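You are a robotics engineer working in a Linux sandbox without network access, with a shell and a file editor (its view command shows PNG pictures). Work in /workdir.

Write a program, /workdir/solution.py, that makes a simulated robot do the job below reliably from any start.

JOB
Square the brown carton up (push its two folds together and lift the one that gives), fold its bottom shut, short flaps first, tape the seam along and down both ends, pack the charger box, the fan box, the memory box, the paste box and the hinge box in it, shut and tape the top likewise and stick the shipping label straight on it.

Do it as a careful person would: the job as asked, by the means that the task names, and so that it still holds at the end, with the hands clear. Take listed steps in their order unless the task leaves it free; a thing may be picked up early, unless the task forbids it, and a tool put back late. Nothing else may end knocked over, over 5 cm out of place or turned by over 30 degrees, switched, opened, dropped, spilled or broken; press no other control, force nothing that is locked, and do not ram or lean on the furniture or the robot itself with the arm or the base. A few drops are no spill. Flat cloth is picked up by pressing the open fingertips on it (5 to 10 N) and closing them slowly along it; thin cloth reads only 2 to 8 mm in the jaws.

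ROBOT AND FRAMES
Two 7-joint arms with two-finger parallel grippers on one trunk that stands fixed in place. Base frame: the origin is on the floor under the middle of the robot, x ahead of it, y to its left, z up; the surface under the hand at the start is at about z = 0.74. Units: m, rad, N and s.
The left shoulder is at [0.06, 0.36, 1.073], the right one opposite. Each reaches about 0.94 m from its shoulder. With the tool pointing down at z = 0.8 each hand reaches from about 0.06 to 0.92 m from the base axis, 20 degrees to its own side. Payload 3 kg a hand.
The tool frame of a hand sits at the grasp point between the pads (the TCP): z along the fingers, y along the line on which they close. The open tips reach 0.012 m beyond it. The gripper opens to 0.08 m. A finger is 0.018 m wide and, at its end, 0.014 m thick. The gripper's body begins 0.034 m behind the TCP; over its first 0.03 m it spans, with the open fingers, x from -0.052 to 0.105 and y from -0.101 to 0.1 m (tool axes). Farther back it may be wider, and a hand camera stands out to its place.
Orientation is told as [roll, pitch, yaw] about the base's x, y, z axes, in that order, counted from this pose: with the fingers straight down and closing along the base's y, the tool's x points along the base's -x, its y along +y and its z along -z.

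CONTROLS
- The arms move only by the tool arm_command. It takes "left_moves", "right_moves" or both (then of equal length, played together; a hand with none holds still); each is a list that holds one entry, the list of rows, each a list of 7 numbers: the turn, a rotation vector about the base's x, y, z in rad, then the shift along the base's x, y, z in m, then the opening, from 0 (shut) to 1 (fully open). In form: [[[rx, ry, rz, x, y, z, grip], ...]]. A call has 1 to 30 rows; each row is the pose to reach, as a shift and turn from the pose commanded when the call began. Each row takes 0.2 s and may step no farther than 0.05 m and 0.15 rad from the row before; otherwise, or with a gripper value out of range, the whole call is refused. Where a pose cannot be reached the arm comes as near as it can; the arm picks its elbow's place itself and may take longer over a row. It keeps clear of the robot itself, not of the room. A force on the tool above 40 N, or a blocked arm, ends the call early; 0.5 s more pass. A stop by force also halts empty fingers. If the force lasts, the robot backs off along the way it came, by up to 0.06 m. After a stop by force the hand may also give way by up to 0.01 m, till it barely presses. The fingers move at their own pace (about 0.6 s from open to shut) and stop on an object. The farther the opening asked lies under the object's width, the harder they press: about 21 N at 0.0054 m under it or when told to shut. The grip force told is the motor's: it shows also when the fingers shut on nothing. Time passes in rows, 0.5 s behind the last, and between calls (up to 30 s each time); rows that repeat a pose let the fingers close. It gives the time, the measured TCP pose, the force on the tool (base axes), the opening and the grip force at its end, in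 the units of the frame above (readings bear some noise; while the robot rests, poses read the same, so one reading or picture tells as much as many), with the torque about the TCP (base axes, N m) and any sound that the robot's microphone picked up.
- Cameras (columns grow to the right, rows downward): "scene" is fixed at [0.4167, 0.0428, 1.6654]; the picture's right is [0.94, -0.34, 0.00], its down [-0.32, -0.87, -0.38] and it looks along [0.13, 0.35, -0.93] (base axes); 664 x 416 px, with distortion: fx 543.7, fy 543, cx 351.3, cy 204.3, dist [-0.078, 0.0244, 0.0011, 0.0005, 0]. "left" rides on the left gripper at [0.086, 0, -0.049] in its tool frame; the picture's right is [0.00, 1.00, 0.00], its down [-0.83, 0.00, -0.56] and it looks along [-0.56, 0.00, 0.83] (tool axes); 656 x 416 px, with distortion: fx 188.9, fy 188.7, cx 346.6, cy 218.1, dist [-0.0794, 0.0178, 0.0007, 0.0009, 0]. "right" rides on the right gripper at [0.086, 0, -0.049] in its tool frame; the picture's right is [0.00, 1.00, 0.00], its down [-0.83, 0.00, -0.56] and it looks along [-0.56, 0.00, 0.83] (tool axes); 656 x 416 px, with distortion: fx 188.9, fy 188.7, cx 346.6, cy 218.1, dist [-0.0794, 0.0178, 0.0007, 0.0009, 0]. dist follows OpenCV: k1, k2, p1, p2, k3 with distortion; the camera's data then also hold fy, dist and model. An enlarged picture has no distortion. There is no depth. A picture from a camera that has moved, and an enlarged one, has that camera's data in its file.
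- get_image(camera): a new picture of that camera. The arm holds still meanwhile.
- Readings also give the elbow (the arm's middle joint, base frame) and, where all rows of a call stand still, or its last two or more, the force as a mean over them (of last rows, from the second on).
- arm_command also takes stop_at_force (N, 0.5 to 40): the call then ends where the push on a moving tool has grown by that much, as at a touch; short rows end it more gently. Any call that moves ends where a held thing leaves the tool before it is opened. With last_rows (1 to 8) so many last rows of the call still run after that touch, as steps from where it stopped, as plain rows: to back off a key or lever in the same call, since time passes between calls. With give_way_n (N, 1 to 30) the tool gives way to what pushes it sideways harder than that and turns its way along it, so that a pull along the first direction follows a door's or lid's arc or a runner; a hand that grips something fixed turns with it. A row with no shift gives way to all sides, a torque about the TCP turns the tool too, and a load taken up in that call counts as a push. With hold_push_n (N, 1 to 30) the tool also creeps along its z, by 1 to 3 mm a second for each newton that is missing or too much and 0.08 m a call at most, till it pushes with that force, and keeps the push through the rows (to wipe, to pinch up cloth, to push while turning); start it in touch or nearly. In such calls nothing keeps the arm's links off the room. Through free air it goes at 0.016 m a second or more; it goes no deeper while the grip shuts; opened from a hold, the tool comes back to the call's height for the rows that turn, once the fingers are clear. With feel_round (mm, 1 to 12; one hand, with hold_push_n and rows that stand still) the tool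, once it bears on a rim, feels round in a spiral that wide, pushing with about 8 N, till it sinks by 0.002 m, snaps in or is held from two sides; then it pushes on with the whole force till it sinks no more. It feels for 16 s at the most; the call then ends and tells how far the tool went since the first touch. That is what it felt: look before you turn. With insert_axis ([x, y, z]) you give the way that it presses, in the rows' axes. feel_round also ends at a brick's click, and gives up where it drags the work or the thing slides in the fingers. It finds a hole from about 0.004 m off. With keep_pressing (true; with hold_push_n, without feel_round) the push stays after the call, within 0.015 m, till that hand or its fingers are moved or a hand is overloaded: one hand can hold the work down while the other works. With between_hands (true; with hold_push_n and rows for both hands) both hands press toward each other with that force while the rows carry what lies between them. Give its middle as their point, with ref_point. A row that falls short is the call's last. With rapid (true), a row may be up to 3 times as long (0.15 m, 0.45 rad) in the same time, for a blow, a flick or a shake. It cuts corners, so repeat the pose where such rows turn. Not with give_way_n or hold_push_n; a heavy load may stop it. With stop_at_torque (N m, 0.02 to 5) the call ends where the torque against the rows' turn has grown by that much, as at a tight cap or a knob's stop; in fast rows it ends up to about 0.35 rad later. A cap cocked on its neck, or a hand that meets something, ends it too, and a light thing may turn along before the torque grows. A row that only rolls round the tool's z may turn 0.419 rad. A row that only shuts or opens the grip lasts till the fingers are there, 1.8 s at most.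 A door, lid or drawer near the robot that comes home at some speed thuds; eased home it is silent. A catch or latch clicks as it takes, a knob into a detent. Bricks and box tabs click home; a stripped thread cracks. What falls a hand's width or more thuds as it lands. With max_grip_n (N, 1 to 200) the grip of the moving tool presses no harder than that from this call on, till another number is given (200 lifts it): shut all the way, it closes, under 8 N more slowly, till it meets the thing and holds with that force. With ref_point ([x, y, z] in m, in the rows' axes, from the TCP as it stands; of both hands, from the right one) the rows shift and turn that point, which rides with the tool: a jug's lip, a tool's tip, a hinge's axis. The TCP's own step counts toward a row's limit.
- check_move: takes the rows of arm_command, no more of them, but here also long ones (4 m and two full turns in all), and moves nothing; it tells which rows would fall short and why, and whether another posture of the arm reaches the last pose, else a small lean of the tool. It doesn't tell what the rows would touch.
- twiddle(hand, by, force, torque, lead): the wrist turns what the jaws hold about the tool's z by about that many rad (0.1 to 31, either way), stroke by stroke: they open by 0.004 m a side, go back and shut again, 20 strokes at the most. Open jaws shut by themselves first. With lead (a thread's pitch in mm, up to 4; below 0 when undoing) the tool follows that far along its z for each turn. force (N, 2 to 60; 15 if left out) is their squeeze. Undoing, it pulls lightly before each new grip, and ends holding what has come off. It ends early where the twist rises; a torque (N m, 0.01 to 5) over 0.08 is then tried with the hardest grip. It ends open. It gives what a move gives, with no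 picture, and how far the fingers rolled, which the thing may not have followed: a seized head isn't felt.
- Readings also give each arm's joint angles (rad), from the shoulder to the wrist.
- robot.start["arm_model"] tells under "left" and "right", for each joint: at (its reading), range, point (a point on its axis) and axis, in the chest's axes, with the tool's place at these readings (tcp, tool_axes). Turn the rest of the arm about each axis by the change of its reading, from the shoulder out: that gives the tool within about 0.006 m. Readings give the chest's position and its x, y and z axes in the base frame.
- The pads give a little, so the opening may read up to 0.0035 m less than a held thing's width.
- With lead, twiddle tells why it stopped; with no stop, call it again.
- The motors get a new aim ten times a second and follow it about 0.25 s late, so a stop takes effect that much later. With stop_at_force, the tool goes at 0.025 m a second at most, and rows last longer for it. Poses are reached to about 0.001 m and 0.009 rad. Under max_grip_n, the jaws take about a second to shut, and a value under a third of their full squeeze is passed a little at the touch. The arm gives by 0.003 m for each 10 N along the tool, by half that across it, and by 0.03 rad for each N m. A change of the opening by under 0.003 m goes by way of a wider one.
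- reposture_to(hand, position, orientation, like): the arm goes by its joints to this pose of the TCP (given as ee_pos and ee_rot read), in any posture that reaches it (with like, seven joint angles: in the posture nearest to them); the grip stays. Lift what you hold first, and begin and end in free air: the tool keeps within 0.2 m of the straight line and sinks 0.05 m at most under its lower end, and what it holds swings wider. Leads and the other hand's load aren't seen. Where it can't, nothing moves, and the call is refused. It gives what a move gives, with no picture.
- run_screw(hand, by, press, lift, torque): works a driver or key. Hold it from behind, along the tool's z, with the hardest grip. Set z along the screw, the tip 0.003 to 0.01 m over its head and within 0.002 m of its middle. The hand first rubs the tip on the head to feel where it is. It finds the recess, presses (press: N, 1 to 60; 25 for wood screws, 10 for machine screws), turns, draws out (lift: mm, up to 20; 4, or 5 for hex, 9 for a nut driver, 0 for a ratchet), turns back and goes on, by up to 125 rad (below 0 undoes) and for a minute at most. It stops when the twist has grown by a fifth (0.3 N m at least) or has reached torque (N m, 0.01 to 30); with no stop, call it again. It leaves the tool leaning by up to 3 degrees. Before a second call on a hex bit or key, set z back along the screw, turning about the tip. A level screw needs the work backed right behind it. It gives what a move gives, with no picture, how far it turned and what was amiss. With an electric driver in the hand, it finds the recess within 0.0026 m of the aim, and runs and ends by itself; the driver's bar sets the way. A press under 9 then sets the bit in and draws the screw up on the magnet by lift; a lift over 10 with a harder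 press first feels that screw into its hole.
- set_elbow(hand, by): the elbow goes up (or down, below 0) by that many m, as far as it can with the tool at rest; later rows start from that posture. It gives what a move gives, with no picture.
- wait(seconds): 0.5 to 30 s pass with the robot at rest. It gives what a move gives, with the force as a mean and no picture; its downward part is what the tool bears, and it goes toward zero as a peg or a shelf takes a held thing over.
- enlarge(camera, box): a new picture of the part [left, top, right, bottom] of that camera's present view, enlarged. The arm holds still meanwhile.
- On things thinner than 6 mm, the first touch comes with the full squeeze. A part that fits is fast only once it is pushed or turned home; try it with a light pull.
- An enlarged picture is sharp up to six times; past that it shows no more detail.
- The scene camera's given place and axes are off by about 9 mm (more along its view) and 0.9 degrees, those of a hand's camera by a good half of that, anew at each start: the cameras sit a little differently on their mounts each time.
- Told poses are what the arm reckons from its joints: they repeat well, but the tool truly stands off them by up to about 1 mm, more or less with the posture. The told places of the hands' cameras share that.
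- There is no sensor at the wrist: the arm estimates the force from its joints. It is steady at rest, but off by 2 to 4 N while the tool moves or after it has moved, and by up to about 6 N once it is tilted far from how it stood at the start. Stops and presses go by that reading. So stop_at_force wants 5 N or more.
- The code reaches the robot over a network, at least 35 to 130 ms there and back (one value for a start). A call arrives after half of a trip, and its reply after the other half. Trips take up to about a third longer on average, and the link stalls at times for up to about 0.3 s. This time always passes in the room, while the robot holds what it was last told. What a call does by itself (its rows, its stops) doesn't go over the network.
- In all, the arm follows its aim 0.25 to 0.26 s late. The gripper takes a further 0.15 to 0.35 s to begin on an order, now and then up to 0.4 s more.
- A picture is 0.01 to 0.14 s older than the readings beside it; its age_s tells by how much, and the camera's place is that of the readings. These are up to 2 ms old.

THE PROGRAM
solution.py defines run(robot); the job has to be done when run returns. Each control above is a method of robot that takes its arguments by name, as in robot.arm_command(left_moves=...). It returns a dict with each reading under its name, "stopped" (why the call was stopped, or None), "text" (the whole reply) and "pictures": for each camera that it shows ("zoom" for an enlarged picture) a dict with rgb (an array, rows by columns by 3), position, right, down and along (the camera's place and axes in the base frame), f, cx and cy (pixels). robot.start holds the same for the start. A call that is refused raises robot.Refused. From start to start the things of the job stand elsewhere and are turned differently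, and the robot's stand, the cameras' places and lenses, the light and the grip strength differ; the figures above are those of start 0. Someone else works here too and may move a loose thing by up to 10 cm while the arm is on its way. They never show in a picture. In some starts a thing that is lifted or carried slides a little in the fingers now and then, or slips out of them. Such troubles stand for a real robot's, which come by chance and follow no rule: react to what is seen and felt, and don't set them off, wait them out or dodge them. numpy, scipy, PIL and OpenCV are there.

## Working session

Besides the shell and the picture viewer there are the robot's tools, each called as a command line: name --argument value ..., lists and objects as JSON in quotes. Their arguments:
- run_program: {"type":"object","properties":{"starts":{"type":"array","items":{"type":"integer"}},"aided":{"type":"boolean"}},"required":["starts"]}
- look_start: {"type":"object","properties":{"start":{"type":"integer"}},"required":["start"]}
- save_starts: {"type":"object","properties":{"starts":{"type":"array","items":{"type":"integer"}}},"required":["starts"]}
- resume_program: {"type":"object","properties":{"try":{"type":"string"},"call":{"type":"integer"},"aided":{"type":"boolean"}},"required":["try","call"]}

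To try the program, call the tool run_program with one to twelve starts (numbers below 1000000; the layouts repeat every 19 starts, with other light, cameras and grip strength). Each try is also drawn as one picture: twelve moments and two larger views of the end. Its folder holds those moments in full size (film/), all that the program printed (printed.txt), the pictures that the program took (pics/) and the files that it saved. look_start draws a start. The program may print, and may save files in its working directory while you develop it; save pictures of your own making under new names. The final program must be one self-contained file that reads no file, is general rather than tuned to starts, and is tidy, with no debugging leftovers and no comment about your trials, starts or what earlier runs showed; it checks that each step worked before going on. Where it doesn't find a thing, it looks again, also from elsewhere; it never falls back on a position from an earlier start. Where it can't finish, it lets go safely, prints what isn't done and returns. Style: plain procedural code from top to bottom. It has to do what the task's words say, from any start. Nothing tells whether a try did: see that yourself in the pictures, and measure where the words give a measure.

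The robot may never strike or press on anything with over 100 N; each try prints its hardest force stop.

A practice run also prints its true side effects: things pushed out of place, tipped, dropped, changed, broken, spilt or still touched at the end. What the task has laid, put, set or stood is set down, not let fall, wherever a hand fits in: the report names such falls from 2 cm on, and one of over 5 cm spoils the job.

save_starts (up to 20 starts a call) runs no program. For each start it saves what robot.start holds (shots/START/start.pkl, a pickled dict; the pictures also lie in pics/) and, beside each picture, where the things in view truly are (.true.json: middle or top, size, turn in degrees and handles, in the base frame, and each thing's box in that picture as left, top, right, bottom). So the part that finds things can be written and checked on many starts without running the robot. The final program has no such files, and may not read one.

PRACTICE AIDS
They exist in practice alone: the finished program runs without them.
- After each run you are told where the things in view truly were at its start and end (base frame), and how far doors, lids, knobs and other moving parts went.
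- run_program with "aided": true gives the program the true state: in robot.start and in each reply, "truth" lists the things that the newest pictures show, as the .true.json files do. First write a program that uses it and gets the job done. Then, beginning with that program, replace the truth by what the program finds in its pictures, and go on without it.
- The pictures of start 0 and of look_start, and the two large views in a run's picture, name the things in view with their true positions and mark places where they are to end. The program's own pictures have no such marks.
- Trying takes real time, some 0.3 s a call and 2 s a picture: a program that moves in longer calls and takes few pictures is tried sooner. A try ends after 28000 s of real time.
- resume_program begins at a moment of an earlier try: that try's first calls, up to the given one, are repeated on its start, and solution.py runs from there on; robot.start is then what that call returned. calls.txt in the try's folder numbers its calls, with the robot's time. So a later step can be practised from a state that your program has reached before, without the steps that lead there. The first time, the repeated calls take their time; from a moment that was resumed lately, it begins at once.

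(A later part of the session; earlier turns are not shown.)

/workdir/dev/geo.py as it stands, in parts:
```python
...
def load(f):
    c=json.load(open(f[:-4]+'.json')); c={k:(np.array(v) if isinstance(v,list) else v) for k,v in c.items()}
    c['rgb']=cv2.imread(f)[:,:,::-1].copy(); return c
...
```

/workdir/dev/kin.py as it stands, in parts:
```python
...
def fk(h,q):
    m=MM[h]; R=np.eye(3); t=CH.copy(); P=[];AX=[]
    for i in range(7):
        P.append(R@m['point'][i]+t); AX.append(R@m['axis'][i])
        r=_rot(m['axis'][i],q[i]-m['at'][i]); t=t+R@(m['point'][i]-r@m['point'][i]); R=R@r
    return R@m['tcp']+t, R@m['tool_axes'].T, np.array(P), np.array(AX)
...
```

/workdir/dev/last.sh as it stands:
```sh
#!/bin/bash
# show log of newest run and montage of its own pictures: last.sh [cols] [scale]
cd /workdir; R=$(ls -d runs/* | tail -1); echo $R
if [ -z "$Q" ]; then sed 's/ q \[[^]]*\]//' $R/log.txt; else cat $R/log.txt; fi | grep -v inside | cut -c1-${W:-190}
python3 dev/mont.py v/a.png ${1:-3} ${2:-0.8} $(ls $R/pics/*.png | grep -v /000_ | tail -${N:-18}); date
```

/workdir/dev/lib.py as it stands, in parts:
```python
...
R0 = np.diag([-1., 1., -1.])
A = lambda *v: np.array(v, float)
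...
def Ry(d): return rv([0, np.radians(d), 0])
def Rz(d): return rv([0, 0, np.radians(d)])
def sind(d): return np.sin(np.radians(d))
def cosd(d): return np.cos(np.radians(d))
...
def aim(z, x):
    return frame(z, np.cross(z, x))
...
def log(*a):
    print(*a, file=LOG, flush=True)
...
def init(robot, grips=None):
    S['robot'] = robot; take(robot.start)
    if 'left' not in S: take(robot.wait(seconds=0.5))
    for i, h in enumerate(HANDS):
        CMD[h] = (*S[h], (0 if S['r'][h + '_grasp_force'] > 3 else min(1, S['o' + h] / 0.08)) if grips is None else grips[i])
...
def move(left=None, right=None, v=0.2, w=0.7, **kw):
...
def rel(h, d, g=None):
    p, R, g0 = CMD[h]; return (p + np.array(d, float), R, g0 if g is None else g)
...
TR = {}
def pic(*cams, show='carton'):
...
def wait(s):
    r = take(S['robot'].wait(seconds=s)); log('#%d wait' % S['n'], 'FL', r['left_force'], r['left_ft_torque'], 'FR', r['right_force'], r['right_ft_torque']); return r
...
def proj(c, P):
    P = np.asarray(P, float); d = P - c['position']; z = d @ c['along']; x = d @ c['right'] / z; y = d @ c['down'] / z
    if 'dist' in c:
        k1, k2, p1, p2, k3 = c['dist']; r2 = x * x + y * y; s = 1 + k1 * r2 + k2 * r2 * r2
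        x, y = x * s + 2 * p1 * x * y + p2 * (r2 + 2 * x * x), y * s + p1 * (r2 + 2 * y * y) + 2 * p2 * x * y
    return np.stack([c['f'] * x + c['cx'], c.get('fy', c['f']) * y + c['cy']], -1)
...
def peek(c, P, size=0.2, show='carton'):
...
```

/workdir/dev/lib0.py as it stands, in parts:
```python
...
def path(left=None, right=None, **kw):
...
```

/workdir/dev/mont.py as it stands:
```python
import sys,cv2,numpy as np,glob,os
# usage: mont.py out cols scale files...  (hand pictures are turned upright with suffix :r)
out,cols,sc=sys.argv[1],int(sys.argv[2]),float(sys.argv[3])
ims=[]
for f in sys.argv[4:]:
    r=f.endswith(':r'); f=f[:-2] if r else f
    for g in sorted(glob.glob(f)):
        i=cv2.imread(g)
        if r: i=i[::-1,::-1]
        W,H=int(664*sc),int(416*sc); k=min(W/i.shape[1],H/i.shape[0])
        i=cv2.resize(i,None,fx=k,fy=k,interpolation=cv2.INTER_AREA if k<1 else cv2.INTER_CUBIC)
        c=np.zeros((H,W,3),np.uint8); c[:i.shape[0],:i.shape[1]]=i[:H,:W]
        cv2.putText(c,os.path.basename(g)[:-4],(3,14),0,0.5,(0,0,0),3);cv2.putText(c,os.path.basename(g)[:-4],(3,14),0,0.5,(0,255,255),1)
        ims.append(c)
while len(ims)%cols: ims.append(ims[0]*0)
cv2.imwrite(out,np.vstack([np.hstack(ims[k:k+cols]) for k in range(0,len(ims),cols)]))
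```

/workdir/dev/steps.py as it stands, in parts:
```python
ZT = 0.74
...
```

View /workdir/start0/pics/000_scene.png

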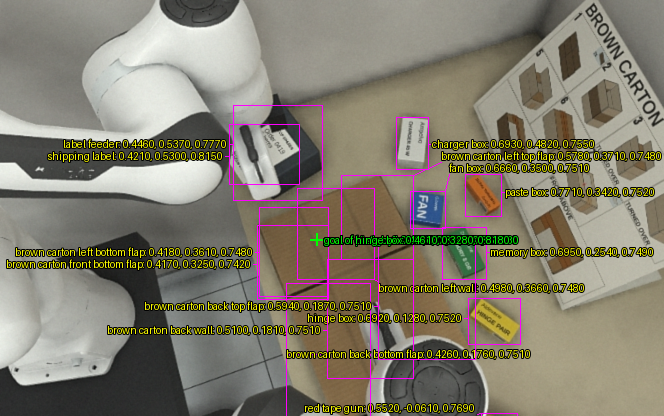

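```bash
cd /workdir && python3 -c "
import json
for t in json.load(open('shots/13/pics/000_scene.true.json'))['things']: print(t)
" | cut -c1-520; ls v pics | head -60; python3 - <<'E'
import pickle
s=pickle.load(open('/workdir/shots/13/start.pkl','rb'))
print(s.keys()); print(s['text'][:1500])
E
```

```text
{'name': 'brown carton', 'centre': [0.477, 0.163, 0.742], 'size': [0.22, 0.091, 0.004], 'yaw': -69.0, 'tilt': 0, 'foot_top_z': [0.74, 0.743]}
{'name': 'charger box', 'centre': [0.714, 0.407, 0.755], 'size': [0.09, 0.048, 0.03], 'yaw': -72.0, 'tilt': 0, 'foot_top_z': [0.74, 0.77], 'box': [281, 150, 328, 179]}
{'name': 'brown carton inside', 'top': [0.44, 0.149, 0.818], 'size': [0.208, 0.138], 'yaw': -69.0}
{'name': 'fan box', 'centre': [0.739, 0.224, 0.751], 'size': [0.055, 0.055, 0.022], 'yaw': -98.0, 'tilt': 0, 'foot_top_z': [0.74, 0.762], 'box': [365, 173, 402, 203]}
{'name': 'memory box', 'centre': [0.667, 0.14, 0.749], 'size': [0.08, 0.042, 0.018], 'yaw': -83.0, 'tilt': 0, 'foot_top_z': [0.74, 0.758], 'box': [376, 205, 424, 236]}
{'name': 'paste box', 'centre': [0.739, 0.104, 0.752], 'size': [0.07, 0.026, 0.024], 'yaw': -70.0, 'tilt': 0, 'foot_top_z': [0.74, 0.764], 'box': [417, 196, 456, 219]}
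{'name': 'hinge box', 'centre': [0.735, -0.013, 0.752], 'size': [0.075, 0.034, 0.024], 'yaw': 29.0, 'tilt': 0, 'foot_top_z': [0.74, 0.764], 'box': [481, 213, 505, 249]}
{'name': 'shipping label', 'centre': [0.48, 0.459, 0.815], 'size': [0.076, 0.114, 0.0], 'yaw': -92.0, 'tilt': 0, 'foot_top_z': [0.814, 0.816], 'box': [163, 160, 238, 201]}
{'name': 'label feeder', 'centre': [0.506, 0.458, 0.777], 'size': [0.12, 0.118, 0.075], 'yaw': -92.0, 'tilt': 0, 'foot_top_z': [0.74, 0.815], 'box': [170, 153, 260, 229]}
{'name': 'brown carton left top flap', 'centre': [0.538, 0.225, 0.748], 'handles': [[0.566, 0.236, 0.748]], 'moves': 'turns', 'axis': [-0.36, 0.93, -0.03], 'pivot': [0.503, 0.211, 0.748], 'now': 0.0, 'shut_open': [90.0, 0.0], 'box': [275, 221, 365, 257]}
{'name': 'brown carton left wall', 'centre': [0.464, 0.196, 0.748], 'moves': 'turns', 'axis': [-0.93, -0.36, 0.0], 'pivot': [0.491, 0.126, 0.749], 'now': 2.0, 'shut_open': [90.0, 0.0], 'box': [254, 246, 356, 292]}
{'name': 'brown carton back top flap', 'centre': [0.609, 0.054, 0.751], 'handles': [[0.637, 0.065, 0.751]], 'moves': 'turns', 'axis': [-0.36, 0.93, 0.0], 'pivot': [0.574, 0.041, 0.751], 'now': 0.0, 'shut_open': [90.0, 0.0], 'box': [359, 230, 490, 278]}
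{'name': 'brown carton front top flap', 'centre': [0.555, 0.194, 0.742], 'handles': [[0.582, 0.205, 0.742]], 'moves': 'turns', 'axis': [0.36, -0.93, 0.0], 'pivot': [0.519, 0.18, 0.742], 'now': 0.0, 'shut_open': [90.0, 0.0], 'box': [356, 233, 367, 256]}
{'name': 'brown carton left bottom flap', 'centre': [0.389, 0.167, 0.748], 'handles': [[0.37, 0.134, 0.749]], 'moves': 'turns', 'axis': [0.36, -0.93, 0.03], 'pivot': [0.425, 0.181, 0.748], 'now': 0.0, 'shut_open': [90.0, 0.0], 'box': [236, 277, 342, 328]}
{'name': 'brown carton back wall', 'centre': [0.531, 0.024, 0.751], 'moves': 'turns', 'axis': [-0.93, -0.36, 0.0], 'pivot': [0.571, -0.079, 0.749], 'now': 178.0, 'shut_open': [90.0, 0.0], 'box': [342, 256, 490, 321]}
{'name': 'red tape gun', 'centre': [0.552, -0.161, 0.769], 'size': [0.307, 0.125, 0.058], 'yaw': 10.0, 'tilt': 0, 'foot_top_z': [0.74, 0.798], 'handles': [[0.463, -0.194, 0.769]], 'box': [495, 254, 596, 419]}
pics:

v:
a.png
b.png
scenes0.png
scenes1.png
dict_keys(['stopped', 'text', 'time_s', 'left_ee_pos', 'left_ee_rot', 'left_force', 'left_ft_torque', 'left_opening', 'left_grasp_force', 'left_joint angles', 'left_elbow', 'right_ee_pos', 'right_ee_rot', 'right_force', 'right_ft_torque', 'right_opening', 'right_grasp_force', 'right_joint angles', 'right_elbow', 'chest position', 'chest axes', 'pictures', 'arm_model'])
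time_s: 0.0
left_ee_pos: [0.4676, 0.3368, 1.0331]
left_ee_rot: [0.0, -0.002, 0.0]
left_force: [0.0, 0.0, 0.0]
left_ft_torque: [0.0, 0.0, 0.0]
left_opening: 0.08
left_grasp_force: 0.2
left_joint angles: [0.038, -0.379, 0.019, 2.573, 0.009, 0.946, 0.051]
left_elbow: [0.02, 0.3601, 1.3971]
right_ee_pos: [0.6145, -0.0048, 1.0803]
right_ee_rot: [0.0, 0.0, 0.0]
right_force: [0.0, 0.0, 0.0]
right_ft_torque: [0.0, 0.0, 0.0]
right_opening: 0.08
right_grasp_force: 0.0
right_joint angles: [0.492, 0.337, 0.091, 1.592, -0.031, 1.215, 0.59]
right_elbow: [0.2169, -0.267, 1.344]
chest position: [-0.0001, -0.0, 1.0732]
chest axes: [[1.0, 0.0004, 0.0], [-0.0004, 1.0, 0.0], [0.0, 0.0, 1.0]]
```

```bash
cd /workdir && cat >> dev/kin.py <<'E'
def _meet(p,a,q,b):
    t=np.linalg.lstsq(np.c_[a,-b],q-p,rcond=None)[0]; return p+a*t[0], q+b*t[1]
def balls(h,q,side=1):
    """rough ball model: list of (name, centre, radius)"""
    t,R,P,AX=fk(h,q)
    w,_=_meet(P[4],AX[4],P[5],AX[5]); _,f7=_meet(P[5],AX[5],P[6],AX[6]); el,f4=_meet(P[3],AX[3],P[4],AX[4]); sh,_=_meet(P[0],AX[0],P[1],AX[1])
    u=(w-f4)/np.linalg.norm(w-f4); s=AX[5]*side; z=R[:,2]; B=[]
    def cap(n,a,b,r,k=5): B.extend((n,a+(b-a)*i/(k-1),r) for i in range(k))
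    cap('upper',sh,el,0.06); cap('elbow',el-AX[3]*.055,el+AX[3]*.055,0.058,3)
    cap('fore',f4,w-u*0.2,0.056); cap('fore',w-u*0.2+s*0.06,w+s*0.09,0.033,6); cap('wrist',w+s*0.0,w+s*0.08,0.05,3)
    cap('wrist',w,f7,0.046,3); cap('flange',f7-z*0.04,f7+z*0.075,0.045)
    for d in (0.06,0.085): cap('hand',t-z*d-R[:,1]*0.075,t-z*d+R[:,1]*0.075,0.027,7)
    cap('cam',t-z*0.058+R[:,0]*0.09,t-z*0.1+R[:,0]*0.04,0.022,3)
    return B
E
python3 - <<'E'
import sys; sys.path.insert(0,'dev')
import numpy as np, cv2, glob
from kin import *; from geo import *
np.set_printoptions(precision=3,suppress=True)
c=load('shots/13/pics/000_scene.png'); f=sorted(glob.glob('runs/010_start13/film/*'))
print(f)
im=cv2.imread([x for x in f if 'png' in x][11]); print(im.shape)
k=2*664/im.shape[1]; im=cv2.resize(im,None,fx=k,fy=k,interpolation=cv2.INTER_CUBIC)
for h,q in (('left',[-0.28,0.62,0.15,2.1,1.,1.74,1.98]),('right',[0.45,0.54,-0.25,2.27,1.44,1.75,1.89])):
    for n,p,r in balls(h,q):
        uv=proj(c,p)*2; d=(p-c['position'])@c['along']
        if d>0.1: cv2.circle(im,(int(uv[0]),int(uv[1])),int(2*r*c['f']/d),(0,255,0),1)
        if h=='left' and n in('wrist','fore'): print(n,p,r)
cv2.imwrite('v/a.png',im)
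E
```

```text
['runs/010_start13/film/00_0s.png', 'runs/010_start13/film/01_8s.png', 'runs/010_start13/film/02_9s.png', 'runs/010_start13/film/03_9s.png', 'runs/010_start13/film/04_15s.png', 'runs/010_start13/film/05_23s.png', 'runs/010_start13/film/06_23s.png', 'runs/010_start13/film/07_34s.png', 'runs/010_start13/film/08_41s.png', 'runs/010_start13/film/09_41s.png', 'runs/010_start13/film/10_46s.png', 'runs/010_start13/film/11_46s.png']
(400, 640, 3)
fore [0.377 0.432 1.317] 0.056
fore [0.397 0.431 1.275] 0.056
fore [0.416 0.431 1.233] 0.056
fore [0.435 0.43  1.192] 0.056
fore [0.455 0.43  1.15 ] 0.056
fore [0.405 0.452 1.126] 0.033
fore [0.417 0.454 1.088] 0.033
fore [0.428 0.456 1.049] 0.033
fore [0.44  0.458 1.01 ] 0.033
fore [0.452 0.459 0.972] 0.033
fore [0.464 0.461 0.933] 0.033
wrist [0.539 0.427 0.969] 0.05
wrist [0.506 0.442 0.953] 0.05
wrist [0.472 0.457 0.937] 0.05
wrist [0.539 0.427 0.969] 0.046
wrist [0.555 0.419 0.928] 0.046
wrist [0.571 0.412 0.888] 0.046
```

View /workdir/v/a.png

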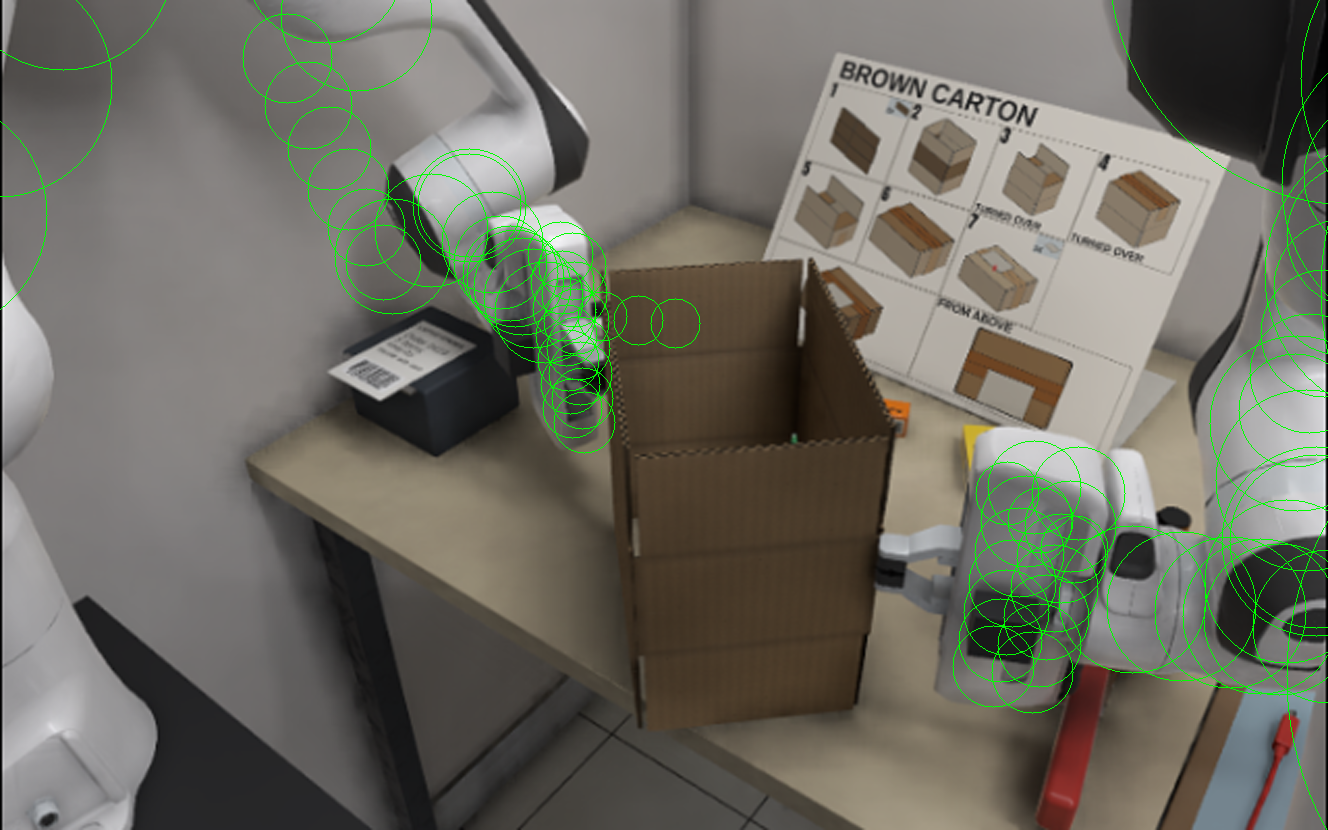

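```bash
cd /workdir && sed -i 's/def balls(h,q,side=1)/def balls(h,q,side=-1)/' dev/kin.py && python3 - <<'E'
import sys; sys.path.insert(0,'dev')
import numpy as np, cv2, glob, json
from kin import *; from geo import *
np.set_printoptions(precision=3,suppress=True)
for n,p,r in balls('left',[-0.28,0.62,0.15,2.1,1.,1.74,1.98]): print(n,p,r)
for s in range(19):
    c=load(f'shots/{s}/pics/000_scene.png'); T={}
    for k in ('scene','left','right'):
        for t in json.load(open(f'shots/{s}/pics/000_{k}.true.json'))['things']: T[t['name']]=t
    print(s,c['position'],c['along'],'gun',T.get('red tape gun',{}).get('centre'),T.get('red tape gun',{}).get('yaw'),'feeder',T.get('label feeder',{}).get('centre'),T.get('label feeder',{}).get('yaw'),'carton',T.get('brown carton inside',{}).get('top'),T.get('brown carton inside',{}).get('yaw'))
E
python3 dev/mont.py v/a.png 4 0.55 shots/{0,1,2,3,4,5,6,7,8,9,10,11,12,13,14,15,16,17,18}/pics/000_scene.png
```

```text
upper [0.06  0.36  1.073] 0.06
upper [0.121 0.374 1.125] 0.06
upper [0.182 0.389 1.178] 0.06
upper [0.243 0.403 1.23 ] 0.06
upper [0.304 0.417 1.283] 0.06
elbow [0.312 0.363 1.288] 0.058
elbow [0.304 0.417 1.283] 0.058
elbow [0.295 0.471 1.278] 0.058
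fore [0.377 0.432 1.317] 0.056
fore [0.397 0.431 1.275] 0.056
fore [0.416 0.431 1.233] 0.056
fore [0.435 0.43  1.192] 0.056
fore [0.455 0.43  1.15 ] 0.056
fore [0.505 0.407 1.174] 0.033
fore [0.527 0.404 1.14 ] 0.033
fore [0.549 0.401 1.106] 0.033
fore [0.571 0.398 1.072] 0.033
fore [0.593 0.395 1.038] 0.033
fore [0.614 0.393 1.004] 0.033
wrist [0.539 0.427 0.969] 0.05
wrist [0.573 0.412 0.984] 0.05
wrist [0.606 0.396 1.   ] 0.05
wrist [0.539 0.427 0.969] 0.046
wrist [0.555 0.419 0.928] 0.046
wrist [0.571 0.412 0.888] 0.046
flange [0.587 0.448 0.888] 0.045
flange [0.575 0.422 0.888] 0.045
flange [0.563 0.396 0.888] 0.045
flange [0.551 0.37  0.888] 0.045
flange [0.539 0.344 0.888] 0.045
hand [0.509 0.278 0.813] 0.027
hand [0.509 0.278 0.838] 0.027
hand [0.509 0.278 0.863] 0.027
hand [0.509 0.279 0.888] 0.027
hand [0.509 0.279 0.913] 0.027
hand [0.51  0.279 0.938] 0.027
hand [0.51  0.279 0.963] 0.027
hand [0.519 0.301 0.813] 0.027
hand [0.519 0.301 0.838] 0.027
hand [0.52  0.301 0.863] 0.027
hand [0.52  0.301 0.888] 0.027
hand [0.52  0.301 0.913] 0.027
hand [0.52  0.301 0.938] 0.027
hand [0.52  0.301 0.963] 0.027
cam [0.59  0.239 0.888] 0.022
cam [0.576 0.269 0.888] 0.022
cam [0.562 0.298 0.888] 0.022
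0 [0.417 0.043 1.665] [ 0.13   0.355 -0.926] gun [0.552, -0.061, 0.769] 10.0 feeder [0.446, 0.537, 0.777] -75.0 carton [0.461, 0.328, 0.818] -86.0
1 [0.211 0.214 1.692] [ 0.337 -0.034 -0.941] gun [0.552, -0.161, 0.769] 10.0 feeder [0.549, 0.44, 0.777] -90.0 carton [0.473, 0.215, 0.818] -90.0
2 [-0.377 -1.851  2.312] [ 0.367  0.754 -0.545] gun [0.552, -0.161, 0.769] 10.0 feeder [0.51, 0.425, 0.777] -115.0 carton [0.498, 0.205, 0.818] -106.0
3 [0.381 0.405 1.755] [ 0.312 -0.236 -0.92 ] gun [0.602, -0.161, 0.769] 10.0 feeder [0.552, 0.419, 0.777] -103.0 carton [0.519, 0.195, 0.818] -99.0
4 [0.306 0.157 1.7  ] [ 0.304  0.026 -0.952] gun [0.602, -0.161, 0.769] 10.0 feeder [0.599, 0.44, 0.777] -90.0 carton [0.523, 0.215, 0.818] -90.0
5 [ 0.196 -0.773  1.541] [ 0.246  0.769 -0.591] gun [0.452, -0.111, 0.769] 10.0 feeder [0.437, 0.454, 0.777] -92.0 carton [0.326, 0.224, 0.818] -77.0
6 [0.324 0.047 1.69 ] [ 0.258  0.156 -0.954] gun [0.552, -0.161, 0.769] 10.0 feeder [0.475, 0.428, 0.777] -99.0 carton [0.476, 0.176, 0.818] -111.0
7 [ 0.163 -0.709  1.546] [ 0.335  0.736 -0.589] gun [0.552, -0.161, 0.769] 10.0 feeder [0.442, 0.415, 0.777] -100.0 carton [0.497, 0.164, 0.818] -77.0
8 [0.343 0.153 1.792] [ 0.164 -0.024 -0.986] gun [0.552, -0.161, 0.769] 10.0 feeder [0.576, 0.436, 0.777] -103.0 carton [0.448, 0.208, 0.818] -96.0
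9 [0.319 0.226 1.73 ] [ 0.248 -0.04  -0.968] gun [0.552, -0.111, 0.769] 10.0 feeder [0.566, 0.491, 0.777] -96.0 carton [0.484, 0.294, 0.818] -102.0
10 [0.304 0.171 1.723] [ 0.217  0.001 -0.976] gun [0.552, -0.161, 0.769] 10.0 feeder [0.464, 0.449, 0.777] -86.0 carton [0.432, 0.193, 0.818] -75.0
11 [ 0.352 -0.383  1.408] [ 0.225  0.71  -0.667] gun [0.602, -0.111, 0.769] 10.0 feeder None None carton [0.481, 0.251, 0.818] -94.0
12 [0.305 0.248 1.754] [ 0.152 -0.006 -0.988] gun [0.502, -0.111, 0.769] 10.0 feeder [0.452, 0.461, 0.777] -84.0 carton [0.39, 0.243, 0.818] -92.0
13 [-0.05  -0.256  1.347] [ 0.669  0.488 -0.56 ] gun [0.552, -0.161, 0.769] 10.0 feeder [0.506, 0.458, 0.777] -92.0 carton [0.44, 0.149, 0.818] -69.0
14 [0.325 0.139 1.716] [ 0.249  0.07  -0.966] gun [0.552, -0.111, 0.769] 10.0 feeder [0.549, 0.49, 0.777] -90.0 carton [0.473, 0.265, 0.818] -90.0
15 [ 0.404 -0.482  1.382] [ 0.159  0.753 -0.639] gun [0.552, -0.161, 0.769] 10.0 feeder [0.556, 0.409, 0.777] -84.0 carton [0.479, 0.162, 0.818] -112.0
16 [0.287 0.123 1.711] [ 0.239  0.079 -0.968] gun [0.502, -0.111, 0.769] 10.0 feeder [0.499, 0.49, 0.777] -90.0 carton [0.423, 0.265, 0.818] -90.0
17 [ 0.492 -0.068  1.671] [ 0.175  0.295 -0.939] gun [0.652, -0.161, 0.769] 10.0 feeder [0.622, 0.428, 0.777] -90.0 carton [0.587, 0.218, 0.818] -87.0
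18 [ 0.411 -0.506  1.413] [ 0.143  0.758 -0.636] gun [0.552, -0.161, 0.769] 10.0 feeder [0.534, 0.451, 0.777] -88.0 carton [0.437, 0.174, 0.818] -90.0
```

View /workdir/v/a.png

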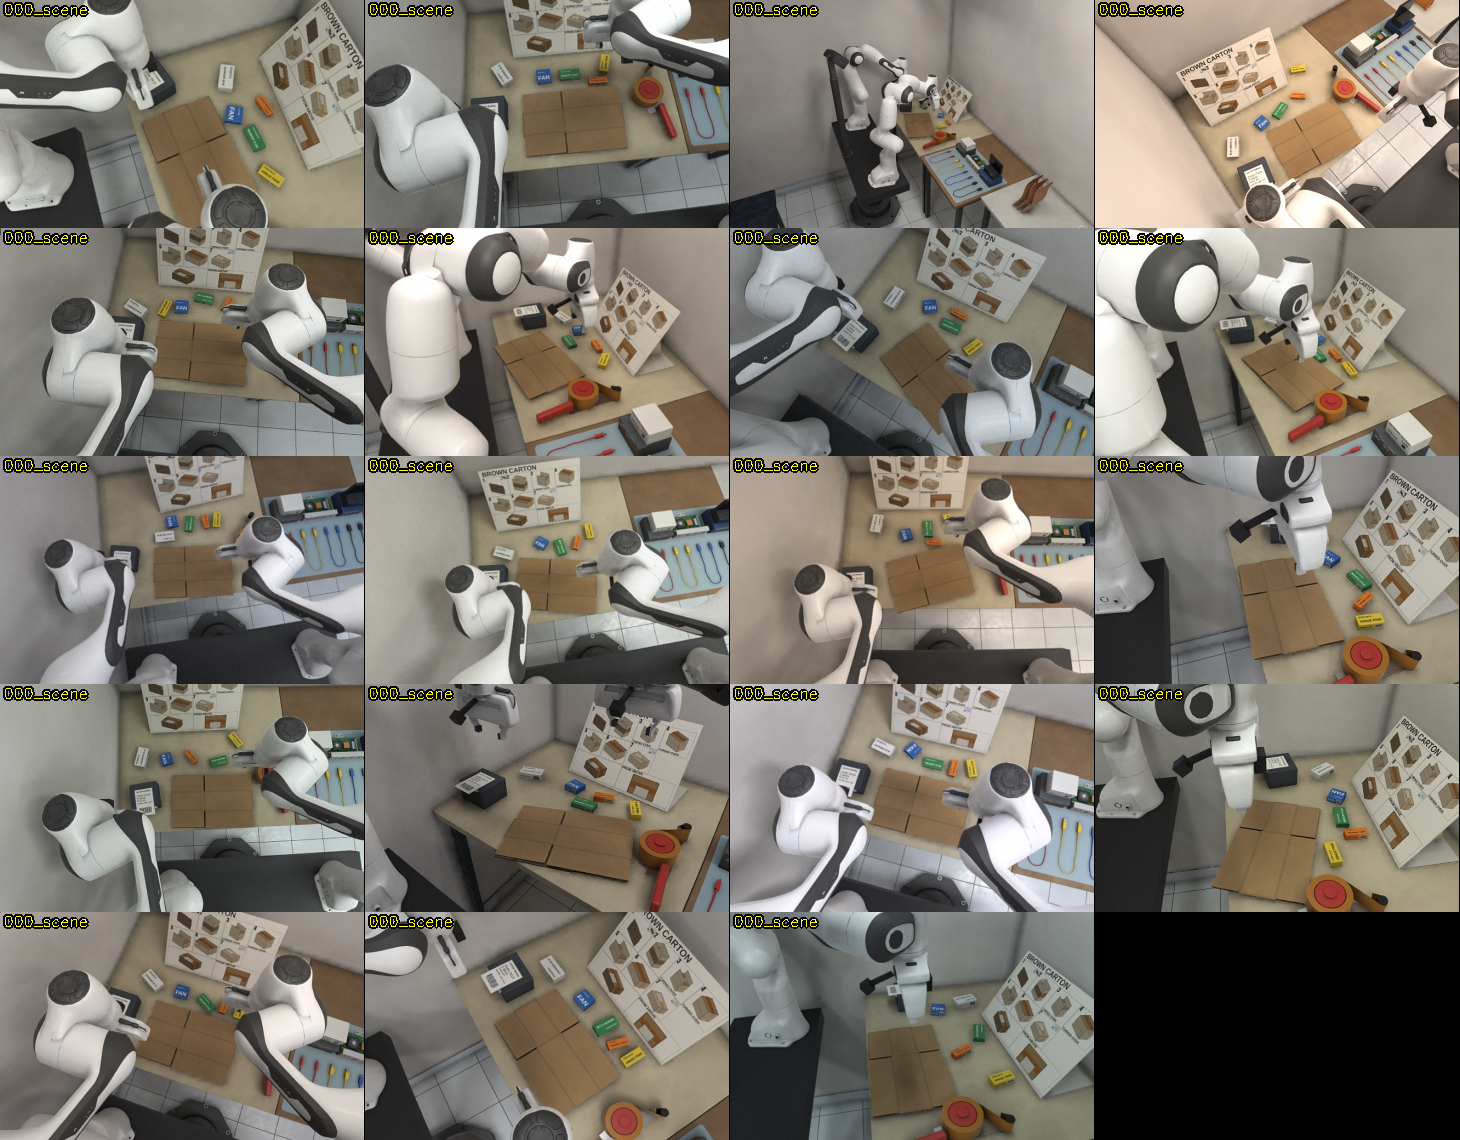

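```bash
cd /workdir
cat >> dev/steps.py <<'E'

def stand_truth():
    t = TR['C']; az = (t['yaw'] + 90) % 180 - 90; n = Rz(az) @ Y
    other = [v['centre'] for k, v in TR.items() if 'back' in k or 'left' in k or 'right' in k]
    s = np.sign((np.mean(other, 0) - t['centre']) @ n)
    c = A(*t['centre']) + s * n * 0.0733; c[2] = ZT
    log('   carton at', c, az); return c, az
def recentre(c, az, c2, top):
    def P(c, az, s, z, g): return (c + Rz(az) @ A(s*0.07, s*0.0733, top - ZT + z), Rz(az) @ Ry(s*12) @ R0, g)
    def B(*K, **kw): return move(left=[P(k[0], k[1], 1, *k[2:]) for k in K], right=[P(k[0], k[1], -1, *k[2:]) for k in K], **kw)
    B((c, az, 0.04, .5), (c, az, -0.018, .5))
    B((c, az, -0.018, 0), (c, az, -0.018, 0))
    B((c, az, -0.008, 0), *[(c + (c2-c)*k, az*(1-k), -0.008, 0) for k in np.arange(1, 9)/8], (c2, 0, -0.017, 0))
    B((c2, 0, -0.017, .4), (c2, 0, -0.017, .4))
    B((c2, 0, 0.05, .4))
def short_flaps(c, zh, amax=132):
    def P(s, a, r=0.047, dz=0):
        R = aim(A(-s*sind(20), 0, -cosd(20)), s*Y); inw = A(-s*cosd(20), 0, sind(20))
        u = r*sind(a) - 0.0115*cosd(a); w = r*cosd(a) + 0.0115*sind(a)
        return (A(c[0] + s*(0.1065 - u), c[1], zh + w + dz) - 0.047*inw - 0.005*R[:,2], R, 1)
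    def B(*K, **kw): return move(left=[P(1, *k) for k in K], right=[P(-1, *k) for k in K], **kw)
    B((-20, .047, 0.09)); B((-20,)); peek('scene', c+0.15*Z, 0.6)
    B(*[(a,) for a in range(-10, 91, 10)]); peek('scene', c+0.15*Z, 0.6); wait(0.5)
    B(*[(a,) for a in np.linspace(100, amax, 4)]); peek('scene', c+0.15*Z, 0.6); wait(0.5)
    B((amax, .047, 0.14)); peek('scene', c+0.15*Z, 0.6); wait(0.5); pic('left')
E
cat > dev/exp.py <<'E'
def run(robot):
    init(robot, (0.05, 0.05))
    move(left=rel('left', (0.03, -0.003, 0)), right=rel('right', (0, -0.03, 0)))
    move(left=rel('left', (0, 0, 0.2)), right=rel('right', (0, 0, 0.2)))
    move(left=(A(0.48, 0.2, 1.06), Rz(30) @ R0, .5), right=(A(0.45, -0.06, 1.06), Rz(30) @ R0, .5))
    peek('scene', A(0.47, 0.08, 0.9), 0.6)
    c, az = stand_truth(); c2 = A(0.49, 0.06, ZT)
    recentre(c, az, c2, 0.983)
    peek('scene', A(0.47, 0.08, 0.9), 0.6); c, az = stand_truth()
    short_flaps(c, 0.9035)
E
cat > dev/mk.sh <<'E'
#!/bin/bash
cd /workdir; cat dev/lib.py dev/steps.py dev/exp.py > solution.py; python3 -m py_compile solution.py
E
chmod +x dev/mk.sh; dev/mk.sh
```

```text
(no output)
```

resume_program --try "010_start13" --call 25 --aided true

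```text
start 13: the program ran to its end; ended at 76 s after 24 calls; force stops 1, the hardest at 40 N; side effects: px carton left bottom is still touched; px carton back bottom is still touched; px carton right bottom is still touched; px carton front bottom is still touched; picture: runs/011_start13/film.png
truly, at the start (base frame, m): brown carton middle [0.477, 0.163, 0.742], turned -69.0 degrees; charger box middle [0.714, 0.407, 0.755], turned -72.0 degrees; brown carton inside top [0.44, 0.149, 0.818], turned -69.0 degrees; fan box middle [0.739, 0.224, 0.751], turned -98.0 degrees; memory box middle [0.667, 0.14, 0.749], turned -83.0 degrees; paste box middle [0.739, 0.104, 0.752], turned -70.0 degrees; hinge box middle [0.735, -0.013, 0.752], turned 29.0 degrees; shipping label middle [0.48, 0.459, 0.815], turned -92.0 degrees; label feeder middle [0.506, 0.458, 0.777], turned -92.0 degrees; brown carton left top flap middle [0.538, 0.225, 0.748], turned to 0.0 degrees (shut 90.0, open 0.0); brown carton left wall middle [0.464, 0.196, 0.748], turned to 2.0 degrees (shut 90.0, open 0.0); brown carton back top flap middle [0.609, 0.054, 0.751], turned to 0.0 degrees (shut 90.0, open 0.0); brown carton front top flap middle [0.555, 0.194, 0.742], turned to 0.0 degrees (shut 90.0, open 0.0); brown carton left bottom flap middle [0.389, 0.167, 0.748], turned to 0.0 degrees (shut 90.0, open 0.0); brown carton back wall middle [0.531, 0.024, 0.751], turned to 178.0 degrees (shut 90.0, open 0.0); red tape gun middle [0.552, -0.161, 0.769], turned 10.0 degrees
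truly, at the end (base frame, m): brown carton middle [0.527, 0.192, 0.991], turned -148.0 degrees; charger box middle [0.714, 0.407, 0.755], turned -72.0 degrees; brown carton inside top [0.567, 0.126, 1.029], turned -148.0 degrees; fan box middle [0.739, 0.224, 0.751], turned -98.0 degrees; memory box middle [0.667, 0.14, 0.749], turned -83.0 degrees; paste box middle [0.739, 0.104, 0.752], turned -70.0 degrees; hinge box middle [0.735, -0.013, 0.752], turned 29.0 degrees; shipping label middle [0.48, 0.459, 0.815], turned -92.0 degrees; brown carton left wall middle [0.573, 0.191, 0.991], turned to 16.3 degrees (shut 90.0, open 0.0); brown carton right wall middle [0.383, 0.078, 0.989], turned to 16.4 degrees (shut 90.0, open 0.0); brown carton back wall middle [0.429, 0.077, 0.989], turned to 163.6 degrees (shut 90.0, open 0.0); brown carton left bottom flap middle [0.562, 0.2, 1.067], turned to 23.6 degrees (shut 90.0, open 0.0); brown carton right bottom flap middle [0.393, 0.068, 1.067], turned to 19.3 degrees (shut 90.0, open 0.0); brown carton left top flap middle [0.573, 0.193, 0.911], turned to 0.0 degrees (shut 90.0, open 0.0); brown carton right top flap middle [0.383, 0.079, 0.91], turned to -0.0 degrees (shut 90.0, open 0.0); brown carton back bottom flap middle [0.437, 0.064, 1.07], turned to -21.0 degrees (shut 90.0, open 0.0)
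truly, parts that move: brown carton left top flap turns from 90 (shut) to 0 (open) degrees: 0 at the start, 0 to 0 on the way, 0 at the end; brown carton left wall turns from 90 (shut) to 0 (open) degrees: 2 at the start, 2 to 131.9 on the way, 16.3 at the end; brown carton back top flap turns from 90 (shut) to 0 (open) degrees: 0 at the start, 0 to 0 on the way, 0 at the end; brown carton front top flap turns from 90 (shut) to 0 (open) degrees: 0 at the start, 0 to 0.1 on the way, 0.1 at the end; brown carton left bottom flap turns from 90 (shut) to 0 (open) degrees: 0 at the start, -1.5 to 23.6 on the way, 23.6 at the end; brown carton back wall turns from 90 (shut) to 0 (open) degrees: 178 at the start, 48.1 to 178 on the way, 163.6 at the end; brown carton right bottom flap turns from 90 (shut) to 0 (open) degrees: -0 at the start, -0 to 19.9 on the way, 19.3 at the end; brown carton back bottom flap turns from 90 (shut) to 0 (open) degrees: 0 at the start, -21.9 to 1.5 on the way, -21 at the end
```

```bash
cd /workdir && Q=1 dev/last.sh 3 0.7
```

```text
runs/011_start13
#1 t47 l p [0.513  0.2218 0.8891] err [-0.5  0.1 -0.1] 0.1 F [0.6, -1.2, 0.5] o 0.004 q [-0.27  0.67  0.16  2.    1.01  1.75  2.03] 
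#1 t47 r p [ 0.4277 -0.0995  0.8889] err [ 0.1 -0.4  0.2] 0.1 F [0.3, 2.2, 1.4] o 0.004 q [ 0.41  0.53 -0.28  2.29  1.38  1.78  1.87] 
     hardest press of base, trunk or arm so far 38 N
#2 t50 l p [0.5135 0.2216 1.0496] err [  0.   -0.1 -39.6] 0.3 F [1.1, -0.9, 2.4] o 0.004 q [ 0.94  0.82 -1.29  2.05  1.52  2.55  2.07] 
#2 t50 r p [ 0.4273 -0.0996  1.0154] err [ -0.3  -0.5 -73.3] 0.2 F [2.4, 1.5, -0.3] o 0.004 q [ 1.24  0.42 -1.16  2.38  1.5   2.05  2.08] 
     right hand out of reach, approached as far as the arm can row 4 (row 4: joint 7 at its end (1 is at the shoulder); short by 0.034 m and 0.0 rad)
     hardest press of base, trunk or arm so far 38 N
#3 t51 l p [0.5122 0.2208 1.0501] err [32.2 20.8 -9.9] 135.6 F [2.1, -2.0, 1.2] o 0.04 q [ 0.93  0.83 -1.28  1.98  1.45  2.56  1.96] 
#3 t51 r p [ 0.4274 -0.1     1.0153] err [-22.6 -40.  -44.7] 175.9 F [2.3, 1.5, 1.2] o 0.04 q [ 1.23  0.42 -1.16  2.38  1.5   2.05  2.08] 
     right hand out of reach, approached as far as the arm can row 1 (row 1: joint 7 at its end (1 is at the shoulder); short by 0.003 m and 0.14 rad)
     hardest press of base, trunk or arm so far 38 N
  peek#5 bbf=0.0 bw=92.9 fbf=0.1 lbf=0.0 lw=87.1 rbf=0.0 rtf=-0.0 rw=87.1
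      C [0.427, 0.138, 0.861] yaw -142.0 tilt 90 [0.816, 0.907] 
   carton at [0.4721 0.0802 0.74  ] 38.0
#6 t52 l p [0.5107 0.2196 1.0488] err [28.5 38.5 83.8] 117.2 F [1.7, -1.7, 1.4] o 0.04 q [ 0.93  0.84 -1.28  1.94  1.39  2.55  1.86] 
#6 t52 r p [ 0.4274 -0.1     1.0153] err [-34.7 -79.4  50.3] 161.9 F [2.4, 1.2, 1.2] o 0.04 q [ 1.23  0.42 -1.16  2.38  1.5   2.05  2.08] 
     right hand out of reach, approached as far as the arm can row 1 (row 1: joint 7 at its end (1 is at the shoulder); short by 0.004 m and 0.14 rad)
     hardest press of base, trunk or arm so far 38 N
#7 t54 l p [0.5092 0.2166 1.0448] err [27.  35.5 79.8] 111.6 F [1.8, -1.6, 0.2] o 0.0 q [ 0.95  0.86 -1.3   1.91  1.35  2.55  1.76] 
#7 t54 r p [ 0.4273 -0.0988  1.0161] err [-34.8 -78.2  51.1] 161.7 F [1.7, 0.2, -0.1] o 0.0 q [ 1.36  0.57 -1.31  2.39  1.59  2.2   2.08] 
     right hand out of reach, approached as far as the arm can row 1 (row 1: joint 7 at its end (1 is at the shoulder); short by 0.005 m and 0.14 rad)
     hardest press of base, trunk or arm so far 38 N
#8 t55 l p [0.5078 0.2158 1.0415] err [-52.2  82.5  75.5] 132.2 F [1.9, -0.5, 0.3] o 0.0 q [ 0.69  0.52 -0.88  1.92  1.1   2.22  1.79] 
#8 t55 r p [ 0.4275 -0.0987  1.016 ] err [  7.5 -85.4  50. ] 171.5 F [2.3, -0.3, 0.1] o 0.0 q [ 1.36  0.57 -1.31  2.38  1.59  2.2   2.08] 
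     right hand out of reach, approached as far as the arm can row 1 (row 1: joint 7 at its end (1 is at the shoulder); short by 0.005 m and 0.14 rad)
     hardest press of base, trunk or arm so far 38 N
#9 t60 l p [0.5596 0.1324 0.9659] err [-0.4 -0.9 -0.1] 0.5 F [-1.4, -0.6, 0.0] o 0.032 q [ 1.05  0.28 -0.68  2.02  0.28  1.11  0.22] 
#9 t60 r p [ 0.42   -0.014   0.9659] err [ 0.  -0.7 -0.1] 0.3 F [-1.9, 1.0, -0.3] o 0.032 q [ 2.41  0.84 -1.63  2.4   0.96  0.88  0.15] 
     hardest press of base, trunk or arm so far 38 N
#10 t61 l p [0.5599 0.1328 1.0332] err [-0.1 -0.5  0.2] 0.4 F [0.3, -1.3, -0.1] o 0.032 q [ 1.05  0.18 -0.69  1.95  0.2   1.25  0.28] 
#10 t61 r p [ 0.4203 -0.0146  1.0325] err [ 0.3 -1.3 -0.5] 0.2 F [-1.8, 0.2, -1.0] o 0.032 q [ 2.49  0.85 -1.81  2.35  0.85  1.02  0.19] 
     hardest press of base, trunk or arm so far 38 N
  peek#11 bbf=1.5 bw=100.8 fbf=0.1 lbf=-1.5 ltf=0.0 lw=79.2 rbf=0.0 rw=79.2
      C [0.455, 0.205, 0.861] yaw -160.0 tilt 90 [0.816, 0.907] 
   carton at [0.4801 0.1361 0.74  ] 20.0
#12 t65 l p [0.6588 0.1354 1.0221] err [-0.5 -0.7 -0.3] 0.3 F [-0.3, -1.2, -0.5] o 0.0798 q [ 0.35  0.55 -0.04  1.38  0.13  1.55 -1.28] 
#12 t65 r p [0.3006 0.1356 1.022 ] err [-0.2 -0.5 -0.4] 0.2 F [0.7, 1.1, 0.7] o 0.08 q [ 2.69  0.69 -1.6   2.22  0.51  0.84 -0.76] 
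     hardest press of base, trunk or arm so far 38 N
#13 t67 l p [0.6596 0.1351 0.9325] err [ 0.3 -1.   0.1] 0.2 F [0.2, -2.0, -0.5] o 0.0798 q [ 0.35  0.62 -0.03  1.48  0.13  1.37 -1.3 ] 
#13 t67 r p [0.3011 0.1354 0.9325] err [ 0.3 -0.7  0.1] 0.3 F [-0.6, 2.7, 0.8] o 0.08 q [ 2.52  0.73 -1.34  2.27  0.62  0.66 -0.78] 
     hardest press of base, trunk or arm so far 38 N
  peek#14 bbf=1.5 fbf=0.1 lbf=-1.4 ltf=0.0 lw=76.9 rbf=1.3 rtf=-0.0 rw=76.9
      C [0.46, 0.208, 0.861] yaw -160.0 tilt 90 [0.816, 0.907] 
#15 t70 l p [0.5876 0.135  0.9097] err [ 2.2 -1.1  6.1] 1.0 F [7.1, -0.6, 8.7] o 0.0796 q [ 0.37  0.46 -0.01  1.82  0.14  1.21 -1.28] 
#15 t70 r p [0.3732 0.1373 0.9109] err [-1.5  1.2  7.3] 2.1 F [-9.9, 2.4, 16.5] o 0.0797 q [ 2.26  0.78 -1.2   2.17  0.65  0.6  -0.87] 
     hardest press of base, trunk or arm so far 38 N
  peek#16 bbf=-13.2 bw=161.5 fbf=-17.6 lbf=17.4 ltf=0.0 lw=18.5 rbf=14.2 rw=18.5
      C [0.527, 0.191, 0.861] yaw -151.0 tilt 90 [0.816, 0.907] 
#17 wait FL [6.1, -0.6, 8.8] [0.28, 0.83, 0.0] FR [-9.4, 2.5, 17.6] [-0.89, -1.3, -0.39]
#18 t72 l p [0.5923 0.1354 0.8792] err [ 2.5 -0.7 10. ] 2.2 F [7.5, 0.4, 18.4] o 0.0798 q [ 0.39  0.53 -0.03  1.79  0.17  1.19 -1.32] 
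#18 t72 r p [0.369  0.1379 0.8776] err [-1.3  1.8  8.4] 2.7 F [-7.7, -1.1, 19.5] o 0.08 q [ 2.21  0.81 -1.1   2.18  0.7   0.51 -0.88] 
     hardest press of base, trunk or arm so far 38 N
  peek#19 bbf=-21.9 bw=162.3 lbf=22.5 ltf=0.0 lw=17.6 rbf=19.9 rtf=-0.0 rw=17.7
      C [0.527, 0.192, 0.861] yaw -149.0 tilt 90 [0.816, 0.907] 
#20 wait FL [7.9, 0.2, 17.7] [0.28, 1.56, -0.34] FR [-7.6, -1.2, 19.2] [-0.2, -1.61, -0.08]
#21 t75 l p [0.5919 0.1371 1.0087] err [ 2.1  1.  -0.5] 1.3 F [10.0, 1.8, -1.7] o 0.0798 q [ 0.39  0.35 -0.04  1.72  0.14  1.42 -1.28] 
#21 t75 r p [0.3681 0.1351 1.0086] err [-2.2 -1.  -0.6] 0.8 F [-9.9, -1.7, -3.0] o 0.08 q [ 2.45  0.68 -1.47  2.15  0.53  0.78 -0.85] 
     hardest press of base, trunk or arm so far 38 N
  peek#22 bbf=-21.0 bw=163.6 lbf=23.6 ltf=0.0 lw=16.3 rbf=19.3 rtf=-0.0 rw=16.3
      C [0.527, 0.192, 0.991] yaw -148.0 tilt 91 [0.945, 1.037] 
#23 wait FL [9.9, 2.1, -1.9] [-0.15, 0.75, -0.69] FR [-10.3, -1.7, -1.7] [-0.08, -0.68, -0.04]
  pic#24 bbf=-21.0 bw=163.6 lbf=23.6 ltf=0.0 lw=16.3 rbf=19.3 rtf=-0.0 rw=16.4
      C [0.527, 0.192, 0.991] yaw -148.0 tilt 91 [0.945, 1.037]
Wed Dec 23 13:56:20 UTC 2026
```

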